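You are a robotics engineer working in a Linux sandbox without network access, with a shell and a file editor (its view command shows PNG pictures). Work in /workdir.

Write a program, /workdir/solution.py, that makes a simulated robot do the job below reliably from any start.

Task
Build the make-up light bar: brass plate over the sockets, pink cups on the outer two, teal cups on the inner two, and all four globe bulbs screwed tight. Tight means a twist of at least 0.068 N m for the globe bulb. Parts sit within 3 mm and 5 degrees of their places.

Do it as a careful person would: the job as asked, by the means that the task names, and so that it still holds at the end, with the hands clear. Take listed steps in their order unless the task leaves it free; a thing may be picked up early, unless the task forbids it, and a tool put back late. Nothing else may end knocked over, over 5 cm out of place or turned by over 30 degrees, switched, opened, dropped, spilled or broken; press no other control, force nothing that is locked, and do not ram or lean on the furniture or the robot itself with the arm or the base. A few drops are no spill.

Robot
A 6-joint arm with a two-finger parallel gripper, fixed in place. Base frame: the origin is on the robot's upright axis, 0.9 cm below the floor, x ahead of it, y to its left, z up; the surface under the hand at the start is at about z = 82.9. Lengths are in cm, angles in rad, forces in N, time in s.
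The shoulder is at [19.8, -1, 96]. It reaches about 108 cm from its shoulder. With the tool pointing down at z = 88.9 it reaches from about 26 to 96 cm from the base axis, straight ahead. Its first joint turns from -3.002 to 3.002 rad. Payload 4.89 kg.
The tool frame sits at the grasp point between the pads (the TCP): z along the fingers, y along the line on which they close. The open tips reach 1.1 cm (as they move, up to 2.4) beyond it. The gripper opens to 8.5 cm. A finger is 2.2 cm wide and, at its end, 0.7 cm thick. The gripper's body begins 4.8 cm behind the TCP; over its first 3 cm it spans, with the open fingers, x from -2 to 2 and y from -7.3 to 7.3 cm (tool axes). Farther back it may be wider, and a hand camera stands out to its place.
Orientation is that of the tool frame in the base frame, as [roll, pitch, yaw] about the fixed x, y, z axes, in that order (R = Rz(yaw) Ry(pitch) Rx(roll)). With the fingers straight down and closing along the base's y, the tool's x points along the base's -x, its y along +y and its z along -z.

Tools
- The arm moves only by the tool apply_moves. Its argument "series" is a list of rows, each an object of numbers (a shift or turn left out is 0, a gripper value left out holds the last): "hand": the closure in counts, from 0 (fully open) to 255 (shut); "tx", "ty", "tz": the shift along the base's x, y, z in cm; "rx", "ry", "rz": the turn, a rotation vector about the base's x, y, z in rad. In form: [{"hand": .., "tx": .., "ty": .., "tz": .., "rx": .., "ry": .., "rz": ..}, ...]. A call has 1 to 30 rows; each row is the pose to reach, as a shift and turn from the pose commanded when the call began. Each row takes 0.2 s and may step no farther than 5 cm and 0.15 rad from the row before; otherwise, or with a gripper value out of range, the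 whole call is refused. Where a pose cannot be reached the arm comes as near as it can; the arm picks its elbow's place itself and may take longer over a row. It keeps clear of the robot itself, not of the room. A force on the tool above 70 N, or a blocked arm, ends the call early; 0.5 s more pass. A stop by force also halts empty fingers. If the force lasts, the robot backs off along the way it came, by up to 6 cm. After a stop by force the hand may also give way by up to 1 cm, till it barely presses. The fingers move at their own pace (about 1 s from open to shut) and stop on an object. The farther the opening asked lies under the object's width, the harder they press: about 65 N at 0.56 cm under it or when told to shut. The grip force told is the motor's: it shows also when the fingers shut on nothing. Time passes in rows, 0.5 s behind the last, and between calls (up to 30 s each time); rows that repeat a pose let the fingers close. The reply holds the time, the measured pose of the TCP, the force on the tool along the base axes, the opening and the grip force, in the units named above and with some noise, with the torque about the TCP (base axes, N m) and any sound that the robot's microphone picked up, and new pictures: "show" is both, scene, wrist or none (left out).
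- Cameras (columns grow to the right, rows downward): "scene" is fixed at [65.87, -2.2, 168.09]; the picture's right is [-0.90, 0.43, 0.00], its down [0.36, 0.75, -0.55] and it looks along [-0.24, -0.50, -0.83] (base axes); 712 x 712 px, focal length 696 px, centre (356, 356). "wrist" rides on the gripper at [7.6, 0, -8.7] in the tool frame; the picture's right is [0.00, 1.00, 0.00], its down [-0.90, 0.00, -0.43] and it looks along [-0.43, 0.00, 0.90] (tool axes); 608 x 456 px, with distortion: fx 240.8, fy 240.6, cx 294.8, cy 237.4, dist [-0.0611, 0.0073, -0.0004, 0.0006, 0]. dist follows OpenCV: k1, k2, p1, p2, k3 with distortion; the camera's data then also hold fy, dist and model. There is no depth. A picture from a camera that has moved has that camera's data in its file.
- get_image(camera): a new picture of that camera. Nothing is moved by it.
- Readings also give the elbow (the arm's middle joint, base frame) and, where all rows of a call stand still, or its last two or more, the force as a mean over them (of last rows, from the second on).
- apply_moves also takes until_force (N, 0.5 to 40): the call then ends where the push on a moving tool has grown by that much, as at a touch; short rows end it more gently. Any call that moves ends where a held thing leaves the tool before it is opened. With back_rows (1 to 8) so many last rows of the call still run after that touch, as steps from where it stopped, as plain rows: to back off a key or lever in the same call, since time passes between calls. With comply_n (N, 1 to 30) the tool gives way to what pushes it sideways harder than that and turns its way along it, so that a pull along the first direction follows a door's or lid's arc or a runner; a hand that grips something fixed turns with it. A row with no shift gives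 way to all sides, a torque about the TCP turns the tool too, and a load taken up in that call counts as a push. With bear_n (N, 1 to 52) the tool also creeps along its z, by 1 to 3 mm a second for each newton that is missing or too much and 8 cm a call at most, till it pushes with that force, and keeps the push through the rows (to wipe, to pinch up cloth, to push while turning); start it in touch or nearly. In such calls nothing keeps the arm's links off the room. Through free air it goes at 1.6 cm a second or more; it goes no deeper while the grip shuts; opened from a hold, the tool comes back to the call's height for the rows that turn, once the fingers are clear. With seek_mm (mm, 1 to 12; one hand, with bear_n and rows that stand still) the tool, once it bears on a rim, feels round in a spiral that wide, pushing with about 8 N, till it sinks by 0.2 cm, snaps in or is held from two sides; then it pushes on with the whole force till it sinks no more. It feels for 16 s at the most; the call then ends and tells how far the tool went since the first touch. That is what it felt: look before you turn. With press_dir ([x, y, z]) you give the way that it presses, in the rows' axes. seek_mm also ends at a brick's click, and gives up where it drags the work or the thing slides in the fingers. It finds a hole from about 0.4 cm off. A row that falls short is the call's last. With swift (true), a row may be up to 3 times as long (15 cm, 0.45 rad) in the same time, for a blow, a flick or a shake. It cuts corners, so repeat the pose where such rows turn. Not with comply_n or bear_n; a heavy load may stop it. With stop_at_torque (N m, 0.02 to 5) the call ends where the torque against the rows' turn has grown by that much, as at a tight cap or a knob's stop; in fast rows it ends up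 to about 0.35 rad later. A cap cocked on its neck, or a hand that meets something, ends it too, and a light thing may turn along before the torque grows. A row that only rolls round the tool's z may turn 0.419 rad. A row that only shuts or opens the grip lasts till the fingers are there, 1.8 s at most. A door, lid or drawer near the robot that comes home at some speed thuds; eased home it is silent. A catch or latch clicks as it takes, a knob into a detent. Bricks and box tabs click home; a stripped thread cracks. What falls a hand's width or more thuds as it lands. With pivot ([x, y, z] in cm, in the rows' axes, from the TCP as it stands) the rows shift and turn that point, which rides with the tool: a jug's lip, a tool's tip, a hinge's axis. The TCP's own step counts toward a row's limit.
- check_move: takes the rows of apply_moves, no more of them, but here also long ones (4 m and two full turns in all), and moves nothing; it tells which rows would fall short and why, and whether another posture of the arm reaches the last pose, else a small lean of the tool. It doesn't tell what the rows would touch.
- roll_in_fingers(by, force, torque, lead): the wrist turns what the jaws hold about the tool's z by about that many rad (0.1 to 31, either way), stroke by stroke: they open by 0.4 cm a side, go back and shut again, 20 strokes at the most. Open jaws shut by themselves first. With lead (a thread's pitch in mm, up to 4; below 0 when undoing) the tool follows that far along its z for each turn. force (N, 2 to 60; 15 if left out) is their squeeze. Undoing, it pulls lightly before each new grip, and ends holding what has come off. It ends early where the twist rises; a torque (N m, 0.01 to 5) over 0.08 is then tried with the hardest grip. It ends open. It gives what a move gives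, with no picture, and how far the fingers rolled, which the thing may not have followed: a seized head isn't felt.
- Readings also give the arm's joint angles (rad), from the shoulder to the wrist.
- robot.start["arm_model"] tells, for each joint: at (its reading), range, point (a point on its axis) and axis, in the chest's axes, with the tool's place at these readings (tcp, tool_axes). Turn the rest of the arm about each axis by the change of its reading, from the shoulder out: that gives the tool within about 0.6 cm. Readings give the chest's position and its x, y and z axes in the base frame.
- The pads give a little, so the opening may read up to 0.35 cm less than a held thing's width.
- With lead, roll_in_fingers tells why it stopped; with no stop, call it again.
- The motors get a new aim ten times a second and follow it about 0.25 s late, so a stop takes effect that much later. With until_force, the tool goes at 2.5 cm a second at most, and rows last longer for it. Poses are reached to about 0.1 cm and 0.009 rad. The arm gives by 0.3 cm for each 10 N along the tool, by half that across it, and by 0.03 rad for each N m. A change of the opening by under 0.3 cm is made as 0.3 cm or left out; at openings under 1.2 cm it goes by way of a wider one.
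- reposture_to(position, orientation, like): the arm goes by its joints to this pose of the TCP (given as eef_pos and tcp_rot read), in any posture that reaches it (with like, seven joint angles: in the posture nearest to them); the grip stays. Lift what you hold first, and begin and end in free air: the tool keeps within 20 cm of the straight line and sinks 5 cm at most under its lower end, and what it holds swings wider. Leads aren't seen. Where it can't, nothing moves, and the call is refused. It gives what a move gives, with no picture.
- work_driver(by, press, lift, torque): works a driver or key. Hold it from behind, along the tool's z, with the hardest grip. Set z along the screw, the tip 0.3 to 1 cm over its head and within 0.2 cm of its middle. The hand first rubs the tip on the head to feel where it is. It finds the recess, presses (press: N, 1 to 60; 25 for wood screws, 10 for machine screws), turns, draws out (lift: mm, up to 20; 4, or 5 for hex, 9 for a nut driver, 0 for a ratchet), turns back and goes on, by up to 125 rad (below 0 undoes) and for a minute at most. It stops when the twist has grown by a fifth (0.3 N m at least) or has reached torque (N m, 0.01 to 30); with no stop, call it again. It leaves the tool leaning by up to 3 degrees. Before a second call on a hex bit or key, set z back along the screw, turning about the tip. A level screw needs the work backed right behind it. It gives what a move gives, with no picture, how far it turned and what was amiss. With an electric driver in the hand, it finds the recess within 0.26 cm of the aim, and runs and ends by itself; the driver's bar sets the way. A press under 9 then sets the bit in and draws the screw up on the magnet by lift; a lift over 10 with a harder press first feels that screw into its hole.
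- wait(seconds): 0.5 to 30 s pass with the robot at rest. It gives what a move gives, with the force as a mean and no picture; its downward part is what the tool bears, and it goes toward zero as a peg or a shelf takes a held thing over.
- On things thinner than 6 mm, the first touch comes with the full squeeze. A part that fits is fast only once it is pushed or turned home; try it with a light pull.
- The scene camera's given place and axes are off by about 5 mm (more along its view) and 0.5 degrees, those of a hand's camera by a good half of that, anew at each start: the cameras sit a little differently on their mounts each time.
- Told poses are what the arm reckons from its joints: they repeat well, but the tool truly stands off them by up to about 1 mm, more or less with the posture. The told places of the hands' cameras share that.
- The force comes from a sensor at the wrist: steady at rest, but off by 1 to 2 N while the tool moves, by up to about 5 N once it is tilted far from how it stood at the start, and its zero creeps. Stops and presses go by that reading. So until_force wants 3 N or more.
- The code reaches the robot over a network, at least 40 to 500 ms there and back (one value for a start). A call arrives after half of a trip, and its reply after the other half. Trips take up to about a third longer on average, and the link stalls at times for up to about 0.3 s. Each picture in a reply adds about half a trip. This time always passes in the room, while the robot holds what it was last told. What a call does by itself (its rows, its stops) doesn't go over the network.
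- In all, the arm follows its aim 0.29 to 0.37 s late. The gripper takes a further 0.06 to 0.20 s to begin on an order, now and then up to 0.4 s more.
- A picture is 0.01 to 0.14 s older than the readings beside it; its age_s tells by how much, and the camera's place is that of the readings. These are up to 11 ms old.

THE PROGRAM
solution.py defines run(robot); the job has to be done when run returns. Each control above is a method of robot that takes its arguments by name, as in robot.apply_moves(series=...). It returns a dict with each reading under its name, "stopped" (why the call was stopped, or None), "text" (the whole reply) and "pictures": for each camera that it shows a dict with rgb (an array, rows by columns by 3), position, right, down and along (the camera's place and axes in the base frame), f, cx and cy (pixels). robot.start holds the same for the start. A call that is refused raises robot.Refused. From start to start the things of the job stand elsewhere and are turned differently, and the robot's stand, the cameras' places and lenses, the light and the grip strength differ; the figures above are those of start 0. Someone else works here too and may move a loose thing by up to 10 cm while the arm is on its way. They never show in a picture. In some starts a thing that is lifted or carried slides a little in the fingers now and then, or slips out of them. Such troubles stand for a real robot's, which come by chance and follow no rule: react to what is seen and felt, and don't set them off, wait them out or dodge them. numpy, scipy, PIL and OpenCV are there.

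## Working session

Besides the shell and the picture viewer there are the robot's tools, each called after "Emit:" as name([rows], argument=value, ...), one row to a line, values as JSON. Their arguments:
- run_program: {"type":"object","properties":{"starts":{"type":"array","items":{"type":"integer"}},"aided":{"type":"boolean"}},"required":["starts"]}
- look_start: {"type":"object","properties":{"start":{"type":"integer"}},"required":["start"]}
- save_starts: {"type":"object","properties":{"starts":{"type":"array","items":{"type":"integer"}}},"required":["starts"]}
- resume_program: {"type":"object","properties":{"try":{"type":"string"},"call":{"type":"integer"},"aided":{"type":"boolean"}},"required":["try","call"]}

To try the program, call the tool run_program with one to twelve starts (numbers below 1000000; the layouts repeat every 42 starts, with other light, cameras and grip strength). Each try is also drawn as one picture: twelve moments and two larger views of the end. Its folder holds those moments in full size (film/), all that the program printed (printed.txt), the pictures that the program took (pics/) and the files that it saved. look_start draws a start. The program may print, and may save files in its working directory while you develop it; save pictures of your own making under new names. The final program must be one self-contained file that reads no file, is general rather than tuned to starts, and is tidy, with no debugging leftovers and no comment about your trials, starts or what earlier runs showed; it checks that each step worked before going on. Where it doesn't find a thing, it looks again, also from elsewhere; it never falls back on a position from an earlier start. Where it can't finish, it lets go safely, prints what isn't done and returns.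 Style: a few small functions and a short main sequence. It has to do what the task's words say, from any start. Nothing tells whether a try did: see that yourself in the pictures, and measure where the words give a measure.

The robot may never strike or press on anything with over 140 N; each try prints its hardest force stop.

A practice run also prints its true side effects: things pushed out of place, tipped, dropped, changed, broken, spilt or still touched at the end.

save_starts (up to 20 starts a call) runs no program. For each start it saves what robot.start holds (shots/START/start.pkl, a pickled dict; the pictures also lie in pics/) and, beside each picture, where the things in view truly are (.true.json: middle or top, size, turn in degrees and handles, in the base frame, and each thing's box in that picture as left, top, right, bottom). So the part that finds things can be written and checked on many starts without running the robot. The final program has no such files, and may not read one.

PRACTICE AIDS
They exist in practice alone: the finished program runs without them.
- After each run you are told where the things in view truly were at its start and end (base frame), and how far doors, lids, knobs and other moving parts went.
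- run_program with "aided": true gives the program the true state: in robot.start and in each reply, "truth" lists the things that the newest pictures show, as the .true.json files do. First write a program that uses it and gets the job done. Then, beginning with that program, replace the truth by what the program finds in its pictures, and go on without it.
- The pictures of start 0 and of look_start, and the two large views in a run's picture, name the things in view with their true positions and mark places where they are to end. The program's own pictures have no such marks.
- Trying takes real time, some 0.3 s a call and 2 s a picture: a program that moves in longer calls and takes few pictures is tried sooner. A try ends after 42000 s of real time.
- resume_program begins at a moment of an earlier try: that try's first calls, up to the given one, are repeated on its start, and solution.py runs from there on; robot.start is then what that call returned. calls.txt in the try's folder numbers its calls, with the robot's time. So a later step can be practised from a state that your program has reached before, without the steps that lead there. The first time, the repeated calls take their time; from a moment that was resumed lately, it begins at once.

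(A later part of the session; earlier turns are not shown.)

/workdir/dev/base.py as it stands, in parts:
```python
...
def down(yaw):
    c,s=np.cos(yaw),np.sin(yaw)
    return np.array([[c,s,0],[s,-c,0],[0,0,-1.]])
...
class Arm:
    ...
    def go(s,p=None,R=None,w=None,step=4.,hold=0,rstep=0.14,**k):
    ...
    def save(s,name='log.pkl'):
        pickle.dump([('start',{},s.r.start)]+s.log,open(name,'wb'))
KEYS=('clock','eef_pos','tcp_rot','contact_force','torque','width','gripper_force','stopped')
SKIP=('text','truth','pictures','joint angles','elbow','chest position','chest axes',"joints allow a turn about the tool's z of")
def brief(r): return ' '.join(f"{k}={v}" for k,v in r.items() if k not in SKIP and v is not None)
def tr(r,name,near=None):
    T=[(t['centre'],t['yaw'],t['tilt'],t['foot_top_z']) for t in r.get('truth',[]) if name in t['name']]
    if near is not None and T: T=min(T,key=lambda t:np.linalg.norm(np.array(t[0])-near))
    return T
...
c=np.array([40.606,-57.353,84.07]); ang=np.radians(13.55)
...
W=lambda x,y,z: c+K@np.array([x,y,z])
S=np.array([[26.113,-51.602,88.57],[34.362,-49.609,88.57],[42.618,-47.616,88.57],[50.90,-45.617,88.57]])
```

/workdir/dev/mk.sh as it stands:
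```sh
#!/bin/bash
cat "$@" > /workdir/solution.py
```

```bash
cd /workdir; cat $(ls -d runs/* | tail -1)/printed.txt | sed -e 's/contact_//; s/gripper_/g/; s/eef_pos=//; s/tcp_rot=//; s/clock=//'
```

```text
1 turn 119.4 [26.1, -51.59, 93.51] [3.138, -0.003, 0.564] force=[0.0, -0.6, -0.4] torque=[0.04, -0.01, 0.01] width=4.96 gforce=16.1 ([26.1, -51.7, 91.6], 122.0, 0, [87.7, 95.6])
2 turn 122.0 [26.1, -51.61, 93.46] [3.14, -0.004, -0.688] force=[-0.3, -0.4, 0.2] torque=[0.05, -0.01, 0.01] width=4.96 gforce=15.9 ([26.1, -51.7, 91.6], 50.0, 0, [87.6, 95.5])
5 regrip 130.0 [26.11, -51.66, 93.55] [3.134, 0.0, 1.815] force=[-0.3, 0.1, 2.9] mean force=[-0.29, 0.15, 1.83] torque=[0.02, 0.01, 0.01] width=4.96 gforce=16.3 
6 turn 133.0 [26.07, -51.64, 93.5] [3.136, 0.0, 0.559] force=[-3.3, 0.8, 3.1] torque=[0.03, -0.06, 0.01] width=4.96 gforce=16.6 ([26.1, -51.7, 91.5], -22.0, 0, [87.6, 95.5])
7 turn 136.1 [26.08, -51.59, 93.43] [3.136, 0.002, -0.69] force=[-2.9, 1.1, 2.8] torque=[0.03, -0.05, 0.01] width=4.96 gforce=15.7 ([26.1, -51.7, 91.5], -93.0, 0, [87.5, 95.4])
10 regrip 144.3 [26.11, -51.66, 93.41] [3.138, 0.0, 1.812] force=[-0.5, -0.3, 2.5] mean force=[-0.71, -0.31, 0.94] torque=[0.08, 0.01, 0.01] width=4.96 gforce=15.3 
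11 turn 146.9 [26.08, -51.65, 93.36] [3.14, -0.002, 0.558] force=[-0.1, -0.2, 2.6] torque=[0.01, 0.02, 0.01] width=4.96 gforce=15.2 ([26.1, -51.7, 91.4], -165.0, 0, [87.5, 95.4])
12 turn 149.5 [26.09, -51.58, 93.31] [-3.141, -0.002, -0.688] force=[0.1, -0.1, 2.7] torque=[0.0, 0.02, 0.02] width=4.96 gforce=15.4 ([26.1, -51.7, 91.4], 124.0, 0, [87.4, 95.3])
15 regrip 157.7 [26.1, -51.59, 93.25] [3.136, 0.002, 1.808] force=[-0.3, -0.3, -0.1] mean force=[-0.2, -0.39, 0.01] torque=[0.03, -0.02, 0.0] width=4.96 gforce=18.7 
16 turn 160.3 [26.14, -51.6, 93.2] [3.138, -0.002, 0.557] force=[-0.1, -0.5, -0.1] torque=[0.01, 0.0, 0.01] width=4.96 gforce=18.0 ([26.1, -51.7, 91.3], 52.0, 0, [87.4, 95.3])
17 turn 162.9 [26.13, -51.64, 93.16] [3.14, 0.0, -0.693] force=[-0.3, -0.6, -0.2] torque=[0.05, -0.03, 0.0] width=4.96 gforce=17.5 ([26.1, -51.7, 91.3], -20.0, 0, [87.3, 95.2])
20 regrip 171.3 [26.13, -51.65, 93.22] [3.14, 0.0, 1.812] force=[-0.8, 0.3, 2.6] mean force=[-0.91, -0.15, 1.25] torque=[-0.02, -0.07, 0.01] width=4.96 gforce=18.1 
21 turn 173.9 [26.1, -51.63, 93.17] [3.141, -0.002, 0.56] force=[-0.4, -0.2, 2.5] torque=[0.04, -0.01, 0.0] width=4.96 gforce=18.2 ([26.1, -51.7, 91.2], -91.0, 0, [87.3, 95.2])
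22 turn 177.2 [26.1, -51.57, 93.14] [3.142, 0.002, -0.691] force=[-1.6, -0.8, 2.5] torque=[0.25, -0.32, 0.01] width=4.96 gforce=18.1 ([26.1, -51.7, 91.2], -163.0, 0, [87.2, 95.1])
25 regrip 185.2 [26.13, -51.62, 93.11] [3.137, -0.002, 1.811] force=[-0.1, -0.6, -0.2] mean force=[-0.1, -0.35, 0.02] torque=[0.06, 0.01, -0.01] width=4.96 gforce=16.3 
26 turn 188.9 [26.1, -51.61, 93.06] [3.138, -0.004, 0.564] force=[-0.4, -0.2, -0.2] torque=[0.02, -0.03, 0.02] width=4.96 gforce=16.4 ([26.1, -51.7, 91.1], 126.0, 0, [87.2, 95.1])
27 turn 191.7 [26.1, -51.61, 92.99] [3.14, -0.004, -0.691] force=[0.1, -0.3, 0.1] torque=[0.05, 0.04, 0.0] width=4.96 gforce=16.1 ([26.1, -51.7, 91.1], 54.0, 0, [87.1, 95.0])
30 regrip 199.5 [26.12, -51.6, 92.98] [3.134, -0.002, 1.813] force=[-0.4, -0.2, 0.2] mean force=[-0.47, -0.31, 0.22] torque=[0.02, -0.06, -0.01] width=4.96 gforce=16.4 
31 turn 202.1 [26.16, -51.61, 92.93] [3.135, -0.004, 0.557] force=[0.1, -0.2, -0.2] torque=[0.0, 0.02, 0.0] width=4.96 gforce=16.7 ([26.1, -51.7, 91.0], -18.0, 0, [87.1, 95.0])
32 turn 205.1 [26.14, -51.64, 92.87] [3.136, -0.004, -0.691] force=[0.0, -0.4, -0.1] torque=[0.0, 0.02, 0.01] width=4.96 gforce=17.2 ([26.1, -51.7, 91.0], -90.0, 0, [87.0, 94.9])
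35 regrip 213.1 [26.12, -51.64, 92.92] [3.138, 0.002, 1.814] force=[-0.4, 0.6, 3.1] mean force=[-0.43, 0.24, 2.0] torque=[-0.05, 0.02, -0.01] width=4.96 gforce=15.4 
36 turn 214.5 [26.11, -51.64, 92.9] [3.138, 0.002, 1.459] force=[-0.4, 0.3, 2.0] torque=[-0.02, 0.01, 0.0] width=4.96 gforce=16.1 ([26.1, -51.7, 91.0], -110.0, 0, [87.0, 94.9])
37 turn 216.0 [26.11, -51.64, 92.89] [3.138, 0.002, 1.11] force=[-0.6, 0.7, 2.4] torque=[-0.07, -0.04, 0.01] width=4.96 gforce=16.1 ([26.1, -51.7, 91.0], -130.0, 0, [87.0, 94.9])
38 turn 217.4 [26.1, -51.64, 92.88] [3.138, 0.004, 0.763] force=[-0.2, 0.1, 2.3] torque=[0.01, 0.01, 0.04] width=4.96 gforce=15.6 ([26.1, -51.7, 90.9], -150.0, 0, [87.0, 94.9])
39 fine 218.5 [26.1, -51.64, 92.88] [3.138, 0.003, 0.726] force=[-0.1, 0.1, 0.1] torque=[-0.05, -0.01, 0.02] width=4.96 gforce=16.3 
40    w 219.6 [26.1, -51.64, 92.88] [3.138, 0.003, 0.726] force=[0.3, 0.1, -0.5] mean force=[-0.02, 0.11, -0.24] torque=[-0.03, 0.05, 0.01] width=4.96 gforce=15.8 
41 fine 220.6 [26.1, -51.64, 92.87] [3.138, 0.003, 0.681] force=[-0.4, 0.2, -0.6] torque=[-0.05, -0.03, 0.06] width=4.96 gforce=15.7 
42    w 221.7 [26.1, -51.63, 92.87] [3.138, 0.003, 0.681] force=[-0.5, 0.2, -0.5] mean force=[-0.22, 0.06, -0.43] torque=[-0.04, -0.05, 0.04] width=4.96 gforce=16.4 
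43 fine 222.7 [26.1, -51.63, 92.87] [3.138, 0.003, 0.646] force=[-0.1, -0.2, -0.2] torque=[0.03, 0.01, 0.04] width=4.96 gforce=16.1 
44    w 223.8 [26.1, -51.63, 92.87] [3.138, 0.003, 0.646] force=[0.1, 0.0, -0.5] mean force=[-0.22, -0.22, -0.32] torque=[0.02, 0.02, 0.05] width=4.96 gforce=15.9 
45 fine 224.8 [26.1, -51.63, 92.87] [3.138, 0.004, 0.6] force=[0.0, 0.3, 0.3] torque=[-0.04, 0.02, 0.05] width=4.96 gforce=16.2 
46    w 225.9 [26.1, -51.63, 92.87] [3.138, 0.004, 0.6] force=[0.0, 0.1, 0.1] mean force=[0.04, 0.0, -0.05] torque=[-0.01, 0.04, 0.05] width=4.96 gforce=15.9 
47 fine 226.9 [26.1, -51.63, 92.87] [3.138, 0.003, 0.567] force=[-0.1, 0.1, -0.1] torque=[-0.02, 0.0, 0.06] width=4.96 gforce=16.3 
48    w 228.0 [26.1, -51.63, 92.87] [3.138, 0.003, 0.567] force=[-0.1, 0.0, 0.1] mean force=[-0.05, 0.15, -0.08] torque=[-0.01, 0.0, 0.05] width=4.96 gforce=16.1 
49 fine 229.0 [26.1, -51.63, 92.87] [3.138, 0.004, 0.524] force=[0.3, 0.1, 0.2] torque=[-0.04, 0.07, 0.06] width=4.96 gforce=15.8 
50    w 230.1 [26.1, -51.63, 92.87] [3.138, 0.004, 0.524] force=[0.1, 0.3, 0.0] mean force=[0.12, 0.39, 0.0] torque=[-0.04, 0.03, 0.05] width=4.96 gforce=16.0 
51 fine 231.1 [26.1, -51.63, 92.87] [3.138, 0.003, 0.484] force=[0.1, 0.6, 0.0] torque=[-0.07, 0.03, 0.07] width=4.96 gforce=15.4 
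52    w 232.2 [26.1, -51.63, 92.87] [3.138, 0.003, 0.484] force=[0.2, 0.3, 0.1] mean force=[0.14, 0.3, -0.13] torque=[-0.03, 0.05, 0.06] width=4.96 gforce=15.4 
53 fine 233.2 [26.1, -51.61, 92.86] [3.138, 0.003, 0.465] force=[-0.7, 0.8, -0.2] torque=[-0.06, 0.01, 0.82] width=4.96 gforce=16.1 
54    w 234.3 [26.1, -51.6, 92.86] [3.138, 0.003, 0.465] force=[-0.6, 1.0, -0.2] mean force=[-0.71, 0.78, -0.1] torque=[-0.04, 0.03, 0.79] width=4.96 gforce=16.0 
55 fine 235.3 [26.06, -51.58, 92.85] [3.14, 0.004, 0.431] force=[-2.7, 0.8, 0.0] torque=[0.0, -0.02, 0.96] width=4.96 gforce=15.5 
56    w 236.4 [26.07, -51.58, 92.85] [3.14, 0.004, 0.431] force=[-2.5, 0.6, -0.4] mean force=[-2.64, 0.8, -0.18] torque=[0.02, 0.01, 0.96] width=4.96 gforce=16.4 
57 fine 237.4 [26.03, -51.59, 92.85] [3.14, 0.005, 0.389] force=[-4.4, 1.5, -0.7] torque=[-0.01, 0.03, 0.95] width=4.96 gforce=16.2 
58    w 238.5 [26.04, -51.59, 92.85] [3.14, 0.006, 0.387] force=[-4.4, 1.1, -0.3] mean force=[-4.25, 1.24, -0.52] torque=[0.05, 0.02, 0.93] width=4.96 gforce=15.8 
59 fine 239.5 [26.02, -51.61, 92.86] [3.138, 0.002, 0.353] force=[-3.6, 1.7, -0.9] torque=[-0.11, 0.04, 0.94] width=4.96 gforce=16.4 
60    w 240.6 [26.03, -51.6, 92.85] [3.138, 0.002, 0.351] force=[-3.9, 2.0, 0.0] mean force=[-3.74, 1.84, -0.25] torque=[-0.07, 0.01, 0.91] width=4.96 gforce=15.8 
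61 fine 241.6 [26.01, -51.6, 92.85] [3.14, 0.003, 0.309] force=[-4.2, 2.3, -0.8] torque=[-0.09, 0.04, 0.95] width=4.96 gforce=16.0 
62    w 242.7 [26.01, -51.6, 92.85] [3.14, 0.003, 0.307] force=[-4.2, 1.9, -0.4] mean force=[-4.09, 2.06, -0.55] torque=[-0.04, 0.03, 0.94] width=4.96 gforce=16.1 
63 fine 243.7 [26.0, -51.6, 92.87] [3.138, 0.0, 0.267] force=[-3.5, 1.5, -0.3] torque=[-0.03, 0.09, 0.95] width=4.96 gforce=16.4 
64    w 244.8 [26.0, -51.6, 92.87] [3.138, 0.002, 0.265] force=[-3.4, 1.7, -0.3] mean force=[-3.55, 1.79, -0.36] torque=[0.0, 0.07, 0.82] width=4.96 gforce=16.1 
65 fine 245.8 [26.0, -51.6, 92.87] [3.138, 0.002, 0.234] force=[-3.6, 1.6, 0.3] torque=[0.03, 0.07, 0.95] width=4.96 gforce=15.8 
66    w 246.9 [26.0, -51.6, 92.87] [3.138, 0.002, 0.234] force=[-3.7, 1.7, -0.1] mean force=[-3.79, 1.81, -0.14] torque=[0.04, 0.05, 0.94] width=4.96 gforce=16.1 
67 fine 247.9 [26.05, -51.62, 92.88] [-3.142, 0.005, 0.19] force=[-4.6, 2.4, -0.2] torque=[0.06, 0.06, 0.96] width=4.96 gforce=15.6 
68    w 249.0 [26.05, -51.62, 92.88] [-3.142, 0.005, 0.19] force=[-4.6, 2.6, -0.2] mean force=[-4.92, 2.53, -0.17] torque=[0.03, 0.06, 0.95] width=4.96 gforce=16.1 
69 fine 250.0 [26.08, -51.62, 92.86] [3.139, 0.002, 0.15] force=[-3.1, 1.5, -0.3] torque=[0.01, 0.03, 0.94] width=4.96 gforce=15.5 
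70    w 251.1 [26.08, -51.61, 92.86] [3.139, 0.002, 0.148] force=[-2.9, 1.5, -0.4] mean force=[-2.98, 1.67, -0.38] torque=[0.01, 0.05, 0.92] width=4.96 gforce=16.1 
72 up 254.1 [26.15, -51.6, 98.83] [3.14, 0.002, 0.122] force=[0.0, 0.1, -0.3] torque=[-0.02, -0.01, -0.02] width=6.53 gforce=0.1 ([26.2, -51.6, 90.9], -167.0, 0, [87.0, 94.9])
```

```bash
cd /workdir; cat > dev/e7.py <<'E'

def run(robot):
    a=Arm(robot)
    def say(t,r,n=None): print(len(a.log),t,brief(r),tr(r,n,a.p) if n else '')
    R=down(ang+np.pi/2)
    def probe(j,top,low,offs):
        for d in offs:
            q=S[j,:2]+d
            a.go([*q,top],R,hold=1)
            p=a.p
            r=a.go([*q,low],step=.25,until_force=5)
            print(d,'at',p[:2]-S[j,:2],'->',a.p[:2]-S[j,:2],'z',round(a.p[2]-c[2],2),r['contact_force'],r['torque'])
            a.go([*a.cp[:2],top],step=1)
    probe(0,c[2]+8.3,c[2]+5.4,[(.1,0),(.2,0),(.3,0),(-.1,0),(-.2,0),(-.3,0),(0,.1),(0,.2),(0,.3),(0,-.1),(0,-.2),(0,-.3)])
    q=S[0,:2]+(.25,.2)
    a.go([*q,c[2]+8.3],R,hold=1)
    say('touch',a.go([*q,c[2]+5],step=.25,until_force=4))
    r=a.go(hold=4,bear_n=8,seek_mm=5,show='wrist'); print(r['text']); print(tr(r,'cup',a.p))
    say('down',a.go([*a.cp[:2],c[2]+5],step=.25,until_force=5,show='wrist'),'cup')
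    a.go(w=4.8,hold=2)
    say('up',a.go([*S[0,:2],c[2]+13],R,show='wrist'),'cup')
    b=W(-14.8,-9.2,5.8)
    a.go(b+7*Z,R,6.3)
    a.go(b+.5*Z,step=2); a.go(w=4.7,hold=3); a.go(b+7*Z,step=1); a.go([*S[0,:2],b[2]+7])
    probe(0,c[2]+10.9,c[2]+9.2,[(.4,0),(.3,0),(.2,0),(-.3,0),(-.2,0),(0,.3),(0,.2),(0,-.3),(0,-.2),(0,0)])
    say('end',a.go(show='both'),'bulb')
    a.save()
E
dev/mk.sh dev/base.py dev/e7.py
```

```text
(no output)
```

Emit:
resume_program(try="009_start0", call=15, aided=true)

```text
start 0: the program ran to its end; ended at 167 s after 78 calls; force stops 0; side effects: bar bulb3 is still touched; picture: runs/012_start0/film.png
truly, at the start (base frame, cm): brass cover plate middle [40.6, -57.5, 84.9], turned -167.0 degrees; fluted socket cup middle [72.6, -32.1, 83.9], turned -151.0 degrees; fluted socket cup middle [71.9, -46.6, 85.1], turned -167.0 degrees; fluted socket cup middle [75.0, -59.5, 85.1], turned -167.0 degrees; fluted socket cup middle [73.4, -53.1, 85.1], turned -167.0 degrees; globe bulb middle [51.7, -64.3, 88.5], turned -167.0 degrees; globe bulb middle [43.9, -66.1, 88.5], turned -167.0 degrees; globe bulb middle [36.1, -68.0, 88.5], turned -167.0 degrees; globe bulb middle [28.3, -69.8, 88.5], turned -167.0 degrees; curling wand switch middle [11.4, -63.4, 87.4], turned to -0.0 degrees (shut 0.0, open 50.0); curling wand middle [1.7, -66.2, 84.8], turned -167.0 degrees; light bar base middle [38.5, -48.7, 86.4], turned -167.0 degrees; rechargeable cell middle [13.7, -73.7, 83.8], turned -147.0 degrees; lavender oil bottle pump middle [-4.0, -78.7, 98.6], slid to -0.0 (shut 0.0, open 1.4); roller drawer middle [14.0, -43.2, 70.8], slid to 0.0 (shut 0.0, open 24.0); lavender oil bottle middle [-3.9, -79.3, 89.6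], turned -167.0 degrees
truly, at the end (base frame, cm): brass cover plate middle [38.4, -48.7, 85.9], turned -166.0 degrees; fluted socket cup middle [26.0, -51.7, 87.6], turned -152.0 degrees; fluted socket cup middle [71.9, -46.6, 85.1], turned -167.0 degrees; fluted socket cup middle [74.9, -59.5, 85.1], turned -167.0 degrees; fluted socket cup middle [73.4, -53.0, 85.1], turned -167.0 degrees; globe bulb middle [51.6, -64.3, 88.5], turned -167.0 degrees; globe bulb middle [43.8, -66.1, 88.5], turned -167.0 degrees; globe bulb middle [36.0, -68.0, 88.5], turned -167.0 degrees; globe bulb middle [26.1, -51.7, 93.0], turned -167.0 degrees; light bar base middle [38.4, -48.7, 86.4], turned -167.0 degrees; curling wand switch middle [11.4, -63.4, 87.4], turned to -0.0 degrees (shut 0.0, open 50.0); light bar work board middle [50.0, -55.2, 84.6], turned -167.0 degrees; curling wand middle [1.7, -66.2, 84.8], turned -167.0 degrees; roller drawer middle [14.0, -43.2, 70.8], slid to 0.0 (shut 0.0, open 24.0); nail lamp button middle [42.4, -83.8, 93.8], slid to -0.0 (shut 0.0, open 0.3); curling wand cord middle [25.6, -87.2, 87.8]
truly, parts that move: curling wand switch turns from 0 (shut) to 50 (open) degrees: -0 at the start, -0 to -0 on the way, -0 at the end; lavender oil bottle pump slides from 0 (shut) to 14 (open) mm: -0 at the start, -0 to -0 on the way, -0 at the end; roller drawer slides from 0 (shut) to 240 (open) mm: 0 at the start, 0 to 0 on the way, 0 at the end; nail lamp button slides from 0 (shut) to 3 (open) mm: -0 at the start, -0 to -0 on the way, -0 at the end; wax heat dial turns from 0 (shut) to 140 (open) degrees: 0 at the start, 0 to 0 on the way, 0 at the end; wide middle drawer slides from 0 (shut) to 240 (open) mm: 0 at the start, 0 to 0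 on the way, 0 at the end; hair dryer switch turns from 0 (shut) to 50 (open) degrees: -0 at the start, -0 to -0 on the way, -0 at the end; roller heater switch turns from 0 (shut) to 50 (open) degrees: -0 at the start, -0 to -0 on the way, -0 at the end
003, 1.811]
contact_force: [0.9, -0.1, 0.6]
mean force: [-2.06, -1.31, 6.36]
torque: [0.05, 0.07, -0.02]
width: 3.28
gripper_force: 34.5
joint angles: [-1.449, 0.274, 0.0, 1.916, 2.194, 1.566, -0.119]
elbow: [8.12, -11.41, 136.88]
joints allow a turn about the tool's z of: [3.142, -2.793]
the tool went since the first touch: [-0.31, 0.08, -0.01]
chest position: [-0.01, 0.01, 96.01]
chest axes: [[1.0, -0.0001, 0.0], [0.0001, 1.0, 0.0], [0.0, 0.0, 1.0]]
stopped in row 5: it sank and bears again, or is held from two sides; the commanded pose is now the measured one
([25.9, -51.6, 87.6], -151.0, 0, [86.6, 88.7])
40 down stopped=stopped in row 3: the force on the tool changed by as much as was asked; the commanded pose now lies on the row's line, as far along as the tool got clock=110.5 eef_pos=[25.95, -51.44, 89.92] tcp_rot=[3.138, 0.004, 1.814] contact_force=[0.5, -0.7, 0.3] torque=[0.08, 0.06, 0.0] width=3.28 gripper_force=34.8 stopped in row 3=the force on the tool changed by as much as was asked; the commanded pose now lies on the row's line, as far along as the tool got ([25.9, -51.6, 87.6], -151.0, 0, [86.6, 88.6])
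42 up clock=113.5 eef_pos=[26.06, -51.56, 97.03] tcp_rot=[-3.138, 0.0, 1.805] contact_force=[-0.2, -0.1, -0.9] torque=[0.02, -0.03, 0.0] width=4.8 gripper_force=0.1 ([25.9, -51.6, 87.6], -151.0, 0, [86.6, 88.6])
(0.4, 0) at [0.377 0.002] -> [ 0.227 -0.008] z 10.18 [-2.5, 0.0, 1.1] [-0.01, 0.11, -0.02]
(0.3, 0) at [0.377 0.022] -> [0.427 0.022] z 10.49 [-0.2, 0.0, 0.6] [-0.03, -0.02, 0.01]
(0.2, 0) at [0.147 0.022] -> [ 0.137 -0.018] z 9.84 [0.0, 0.0, -0.2] [-0.02, -0.02, 0.0]
(-0.3, 0) at [-0.273  0.042] -> [-0.163  0.052] z 9.84 [0.6, 0.4, -0.6] [-0.05, 0.08, -0.01]
(-0.2, 0) at [-0.253 -0.028] -> [-0.123  0.002] z 9.55 [3.3, 1.6, -0.3] [0.07, 0.01, 0.0]
(0, 0.3) at [-0.163  0.252] -> [-0.163  0.212] z 9.64 [0.6, -2.1, 0.4] [-0.01, 0.02, 0.0]
(0, 0.2) at [-0.033  0.242] -> [-0.033  0.212] z 9.66 [0.0, -0.7, 0.3] [0.02, 0.02, -0.01]
(0, -0.3) at [-0.023 -0.248] -> [ 0.027 -0.258] z 10.57 [-0.1, 0.7, 0.3] [-0.01, 0.05, 0.0]
(0, -0.2) at [-0.053 -0.228] -> [-0.003 -0.148] z 9.7 [-0.1, 0.5, 0.2] [0.05, 0.01, 0.01]
(0, 0) at [-0.043 -0.048] -> [ 0.017 -0.058] z 9.59 [0.0, 1.1, -1.7] [0.01, -0.1, 0.0]
78 end clock=166.4 eef_pos=[26.08, -51.65, 95.01] tcp_rot=[-3.136, -0.002, 1.805] contact_force=[-0.2, -0.3, -1.6] mean force=[-0.25, -0.27, -1.53] torque=[0.04, -0.02, 0.0] width=4.96 gripper_force=18.0 ([26.1, -51.7, 93.0], -167.0, 0, [89.1, 97.0])
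```

```bash
cd /workdir; cat $(ls -d runs/* | tail -1)/printed.txt | sed -e 's/contact_//; s/gripper_/g/; s/eef_pos=//; s/tcp_rot=//; s/clock=//'
```

```text
(0.1, 0) at [0.167 0.022] -> [0.077 0.012] z 5.86 [-0.8, 0.6, 0.7] [-0.09, -0.01, 0.02]
(0.2, 0) at [0.267 0.052] -> [0.167 0.012] z 7.72 [-2.1, 0.6, 0.9] [0.05, 0.02, 0.0]
(0.3, 0) at [0.417 0.022] -> [0.417 0.022] z 7.94 [-0.1, -0.2, 0.8] [-0.01, -0.01, 0.01]
(-0.1, 0) at [-0.093 -0.058] -> [-0.053 -0.018] z 5.85 [0.1, 0.3, 1.1] [-0.01, 0.0, 0.01]
(-0.2, 0) at [-0.293 -0.008] -> [-0.223 -0.018] z 7.74 [0.5, 0.3, 0.4] [0.02, -0.13, 0.0]
(-0.3, 0) at [-0.363  0.062] -> [-0.323  0.032] z 7.91 [1.6, 0.3, 0.8] [0.0, -0.05, 0.01]
(0, 0.1) at [0.007 0.062] -> [-0.053  0.092] z 5.86 [-0.2, -0.8, 0.8] [0.07, -0.04, 0.02]
(0, 0.2) at [0.037 0.172] -> [-0.033  0.182] z 5.85 [0.2, 0.0, 1.1] [-0.04, 0.03, 0.01]
(0, 0.3) at [0.047 0.332] -> [-0.033  0.242] z 5.87 [-0.1, -1.1, 0.6] [0.02, 0.0, 0.01]
(0, -0.1) at [ 0.097 -0.018] -> [0.057 0.022] z 7.66 [-0.8, -0.1, -0.4] [0.03, 0.05, 0.01]
(0, -0.2) at [ 0.077 -0.248] -> [ 0.047 -0.168] z 7.83 [0.0, 0.3, 0.3] [0.11, 0.02, 0.0]
(0, -0.3) at [-0.013 -0.358] -> [-0.033 -0.348] z 7.95 [0.1, -0.6, 0.7] [0.07, 0.01, 0.01]
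38 touch stopped=stopped in row 5: the force on the tool changed by as much as was asked; the commanded pose now lies on the row's line, as far along as the tool got 94.6 [26.32, -51.45, 91.84] [-3.136, -0.007, 1.81] force=[-1.0, -0.7, -0.1] torque=[0.04, 0.0, 0.0] width=3.28 gforce=34.3 stopped in row 5=the force on the tool changed by as much as was asked; the commanded pose now lies on the row's line, as far along as the tool got 
clock: 109.1
eef_pos: [25.95, -51.44, 89.92]
tcp_rot: [3.136, 0.003, 1.811]
force: [0.9, -0.1, 0.6]
mean force: [-2.06, -1.31, 6.36]
torque: [0.05, 0.07, -0.02]
width: 3.28
gforce: 34.5
joint angles: [-1.449, 0.274, 0.0, 1.916, 2.194, 1.566, -0.119]
elbow: [8.12, -11.41, 136.88]
joints allow a turn about the tool's z of: [3.142, -2.793]
the tool went since the first touch: [-0.31, 0.08, -0.01]
chest position: [-0.01, 0.01, 96.01]
chest axes: [[1.0, -0.0001, 0.0], [0.0001, 1.0, 0.0], [0.0, 0.0, 1.0]]
stopped in row 5: it sank and bears again, or is held from two sides; the commanded pose is now the measured one
([25.9, -51.6, 87.6], -151.0, 0, [86.6, 88.7])
40 down stopped=stopped in row 3: the force on the tool changed by as much as was asked; the commanded pose now lies on the row's line, as far along as the tool got 110.5 [25.95, -51.44, 89.92] [3.138, 0.004, 1.814] force=[0.5, -0.7, 0.3] torque=[0.08, 0.06, 0.0] width=3.28 gforce=34.8 stopped in row 3=the force on the tool changed by as much as was asked; the commanded pose now lies on the row's line, as far along as the tool got ([25.9, -51.6, 87.6], -151.0, 0, [86.6, 88.6])
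42 up 113.5 [26.06, -51.56, 97.03] [-3.138, 0.0, 1.805] force=[-0.2, -0.1, -0.9] torque=[0.02, -0.03, 0.0] width=4.8 gforce=0.1 ([25.9, -51.6, 87.6], -151.0, 0, [86.6, 88.6])
(0.4, 0) at [0.377 0.002] -> [ 0.227 -0.008] z 10.18 [-2.5, 0.0, 1.1] [-0.01, 0.11, -0.02]
(0.3, 0) at [0.377 0.022] -> [0.427 0.022] z 10.49 [-0.2, 0.0, 0.6] [-0.03, -0.02, 0.01]
(0.2, 0) at [0.147 0.022] -> [ 0.137 -0.018] z 9.84 [0.0, 0.0, -0.2] [-0.02, -0.02, 0.0]
(-0.3, 0) at [-0.273  0.042] -> [-0.163  0.052] z 9.84 [0.6, 0.4, -0.6] [-0.05, 0.08, -0.01]
(-0.2, 0) at [-0.253 -0.028] -> [-0.123  0.002] z 9.55 [3.3, 1.6, -0.3] [0.07, 0.01, 0.0]
(0, 0.3) at [-0.163  0.252] -> [-0.163  0.212] z 9.64 [0.6, -2.1, 0.4] [-0.01, 0.02, 0.0]
(0, 0.2) at [-0.033  0.242] -> [-0.033  0.212] z 9.66 [0.0, -0.7, 0.3] [0.02, 0.02, -0.01]
(0, -0.3) at [-0.023 -0.248] -> [ 0.027 -0.258] z 10.57 [-0.1, 0.7, 0.3] [-0.01, 0.05, 0.0]
(0, -0.2) at [-0.053 -0.228] -> [-0.003 -0.148] z 9.7 [-0.1, 0.5, 0.2] [0.05, 0.01, 0.01]
(0, 0) at [-0.043 -0.048] -> [ 0.017 -0.058] z 9.59 [0.0, 1.1, -1.7] [0.01, -0.1, 0.0]
78 end 166.4 [26.08, -51.65, 95.01] [-3.136, -0.002, 1.805] force=[-0.2, -0.3, -1.6] mean force=[-0.25, -0.27, -1.53] torque=[0.04, -0.02, 0.0] width=4.96 gforce=18.0 ([26.1, -51.7, 93.0], -167.0, 0, [89.1, 97.0])
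```

```bash
cd /workdir; ls; ls dev runs; cat dev/base.py; cat dev/geo.py; cat dev/truth.py; cat dev/mont.py; cat dev/mk.sh
```

```text
dev
pics
runs
shots
solution.py
start0
dev:
ba0.py
ba1.py
base.py
e1.py
e2.py
e3.py
e4.py
e5.py
e6.py
e7.py
geo.py
m1.png
m2.png
mk.sh
mont.py
truth.py

runs:
002_start3
005_start0
006_start0
007_start0
008_start0
009_start0
010_start0
011_start0
012_start0
import numpy as np, cv2, pickle, time
from scipy.spatial.transform import Rotation as Rot
np.set_printoptions(precision=3,suppress=True,linewidth=200)
def down(yaw):
    c,s=np.cos(yaw),np.sin(yaw)
    return np.array([[c,s,0],[s,-c,0],[0,0,-1.]])
def rotof(r): return Rot.from_euler('xyz',r['tcp_rot']).as_matrix()
def counts(w): return float(np.clip(255*(1-w/8.51),0,255))
def tip(w): return 1.1+np.sqrt(5.7**2-(w/2-.51)**2)-4.3
class Arm:
    def __init__(s,robot):
        s.r=robot; s.last=robot.start; s.log=[]; s.sync()
    @property
    def p(s): return np.array(s.last['eef_pos'])
    @property
    def R(s): return rotof(s.last)
    def sync(s): s.cp,s.cR=s.p,s.R
    def call(s,name,**k):
        r=getattr(s.r,name)(**k); s.log.append((name,k,r))
        if 'eef_pos' in r: s.last=r
        return r
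    def go(s,p=None,R=None,w=None,step=4.,hold=0,rstep=0.14,**k):
        p=s.cp if p is None else np.array(p,float); R=s.cR if R is None else R
        d=p-s.cp; v=Rot.from_matrix(R@s.cR.T).as_rotvec()
        n=int(max(1,np.ceil(np.linalg.norm(d)/step),np.ceil(np.linalg.norm(v)/rstep)))
        if n+hold>30:
            s.go(s.cp+d/2,Rot.from_rotvec(v/2).as_matrix()@s.cR,w,step,0,rstep,**{a:b for a,b in k.items() if a!='show'})
            return s.go(p,R,w,step,hold,rstep,**k)
        rows=[]
        for i in list(range(1,n+1))+[n]*hold:
            r=dict(zip(('tx','ty','tz','rx','ry','rz'),map(float,np.r_[d,v]*i/n)))
            if w is not None: r['hand']=counts(w)
            rows.append(r)
        r=s.call('apply_moves',series=rows,**k)
        s.cp,s.cR=p,R
        if r['stopped'] or 'bear_n' in k or 'comply_n' in k: s.sync()
        return r
    def save(s,name='log.pkl'):
        pickle.dump([('start',{},s.r.start)]+s.log,open(name,'wb'))
KEYS=('clock','eef_pos','tcp_rot','contact_force','torque','width','gripper_force','stopped')
SKIP=('text','truth','pictures','joint angles','elbow','chest position','chest axes',"joints allow a turn about the tool's z of")
def brief(r): return ' '.join(f"{k}={v}" for k,v in r.items() if k not in SKIP and v is not None)
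def tr(r,name,near=None):
    T=[(t['centre'],t['yaw'],t['tilt'],t['foot_top_z']) for t in r.get('truth',[]) if name in t['name']]
    if near is not None and T: T=min(T,key=lambda t:np.linalg.norm(np.array(t[0])-near))
    return T
Z=np.array([0,0,1.])
c=np.array([40.606,-57.353,84.07]); ang=np.radians(13.55)
K=Rot.from_euler('z',ang).as_matrix()
W=lambda x,y,z: c+K@np.array([x,y,z])
S=np.array([[26.113,-51.602,88.57],[34.362,-49.609,88.57],[42.618,-47.616,88.57],[50.90,-45.617,88.57]])
import numpy as np, cv2, pickle
def axes(p): return np.array([p['right'],p['down'],p['along']],float)
def project(p,X):
    X=np.asarray(X,float); c=(X-p['position'])@axes(p).T
    x,y=c[...,0]/c[...,2],c[...,1]/c[...,2]
    k1,k2,p1,p2,k3=p.get('dist',np.zeros(5))
    r=x*x+y*y; g=1+r*(k1+r*(k2+r*k3))
    return np.stack([p['cx']+p['f']*(x*g+2*p1*x*y+p2*(r+2*x*x)),p['cy']+p.get('fy',p['f'])*(y*g+p1*(r+2*y*y)+2*p2*x*y)],-1)
def ortho(p,o,ex,ey,w,h,res):
    u,v=np.meshgrid(np.arange(-w/2,w/2,res),np.arange(-h/2,h/2,res))
    X=np.array(o)+u[...,None]*ex+v[...,None]*ey
    q=project(p,X).astype(np.float32)
    return cv2.remap(p['rgb'],q[...,0],q[...,1],cv2.INTER_CUBIC)
import json,pickle,glob,os,numpy as np
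def starts(): return sorted(int(os.path.basename(p)) for p in glob.glob('/workdir/shots/*'))
def things(i):
    T=[]
    for c in ('scene','wrist'):
        for t in json.load(open(f'/workdir/shots/{i}/pics/000_{c}.true.json'))['things']:
            if not any(u['name']==t['name'] and u['centre']==t['centre'] for u in T): T.append(t)
    return T
def start(i): return pickle.load(open(f'/workdir/shots/{i}/start.pkl','rb'))
import sys
from PIL import Image, ImageDraw
def mont(files,out,cols,size=None,labels=None):
    ims=[Image.open(f).convert('RGB') if isinstance(f,str) else Image.fromarray(f) for f in files]
    if size: ims=[i.resize(size,Image.LANCZOS) for i in ims]
    w=max(i.size[0] for i in ims);h=max(i.size[1] for i in ims)
    rows=(len(ims)+cols-1)//cols
    M=Image.new('RGB',(w*cols,h*rows))
    for k,i in enumerate(ims):
        M.paste(i,((k%cols)*w,(k//cols)*h))
        if labels: ImageDraw.Draw(M).text(((k%cols)*w+3,(k//cols)*h+3),str(labels[k]),fill=(255,255,0))
    M.save(out)
#!/bin/bash
cat "$@" > /workdir/solution.py
```

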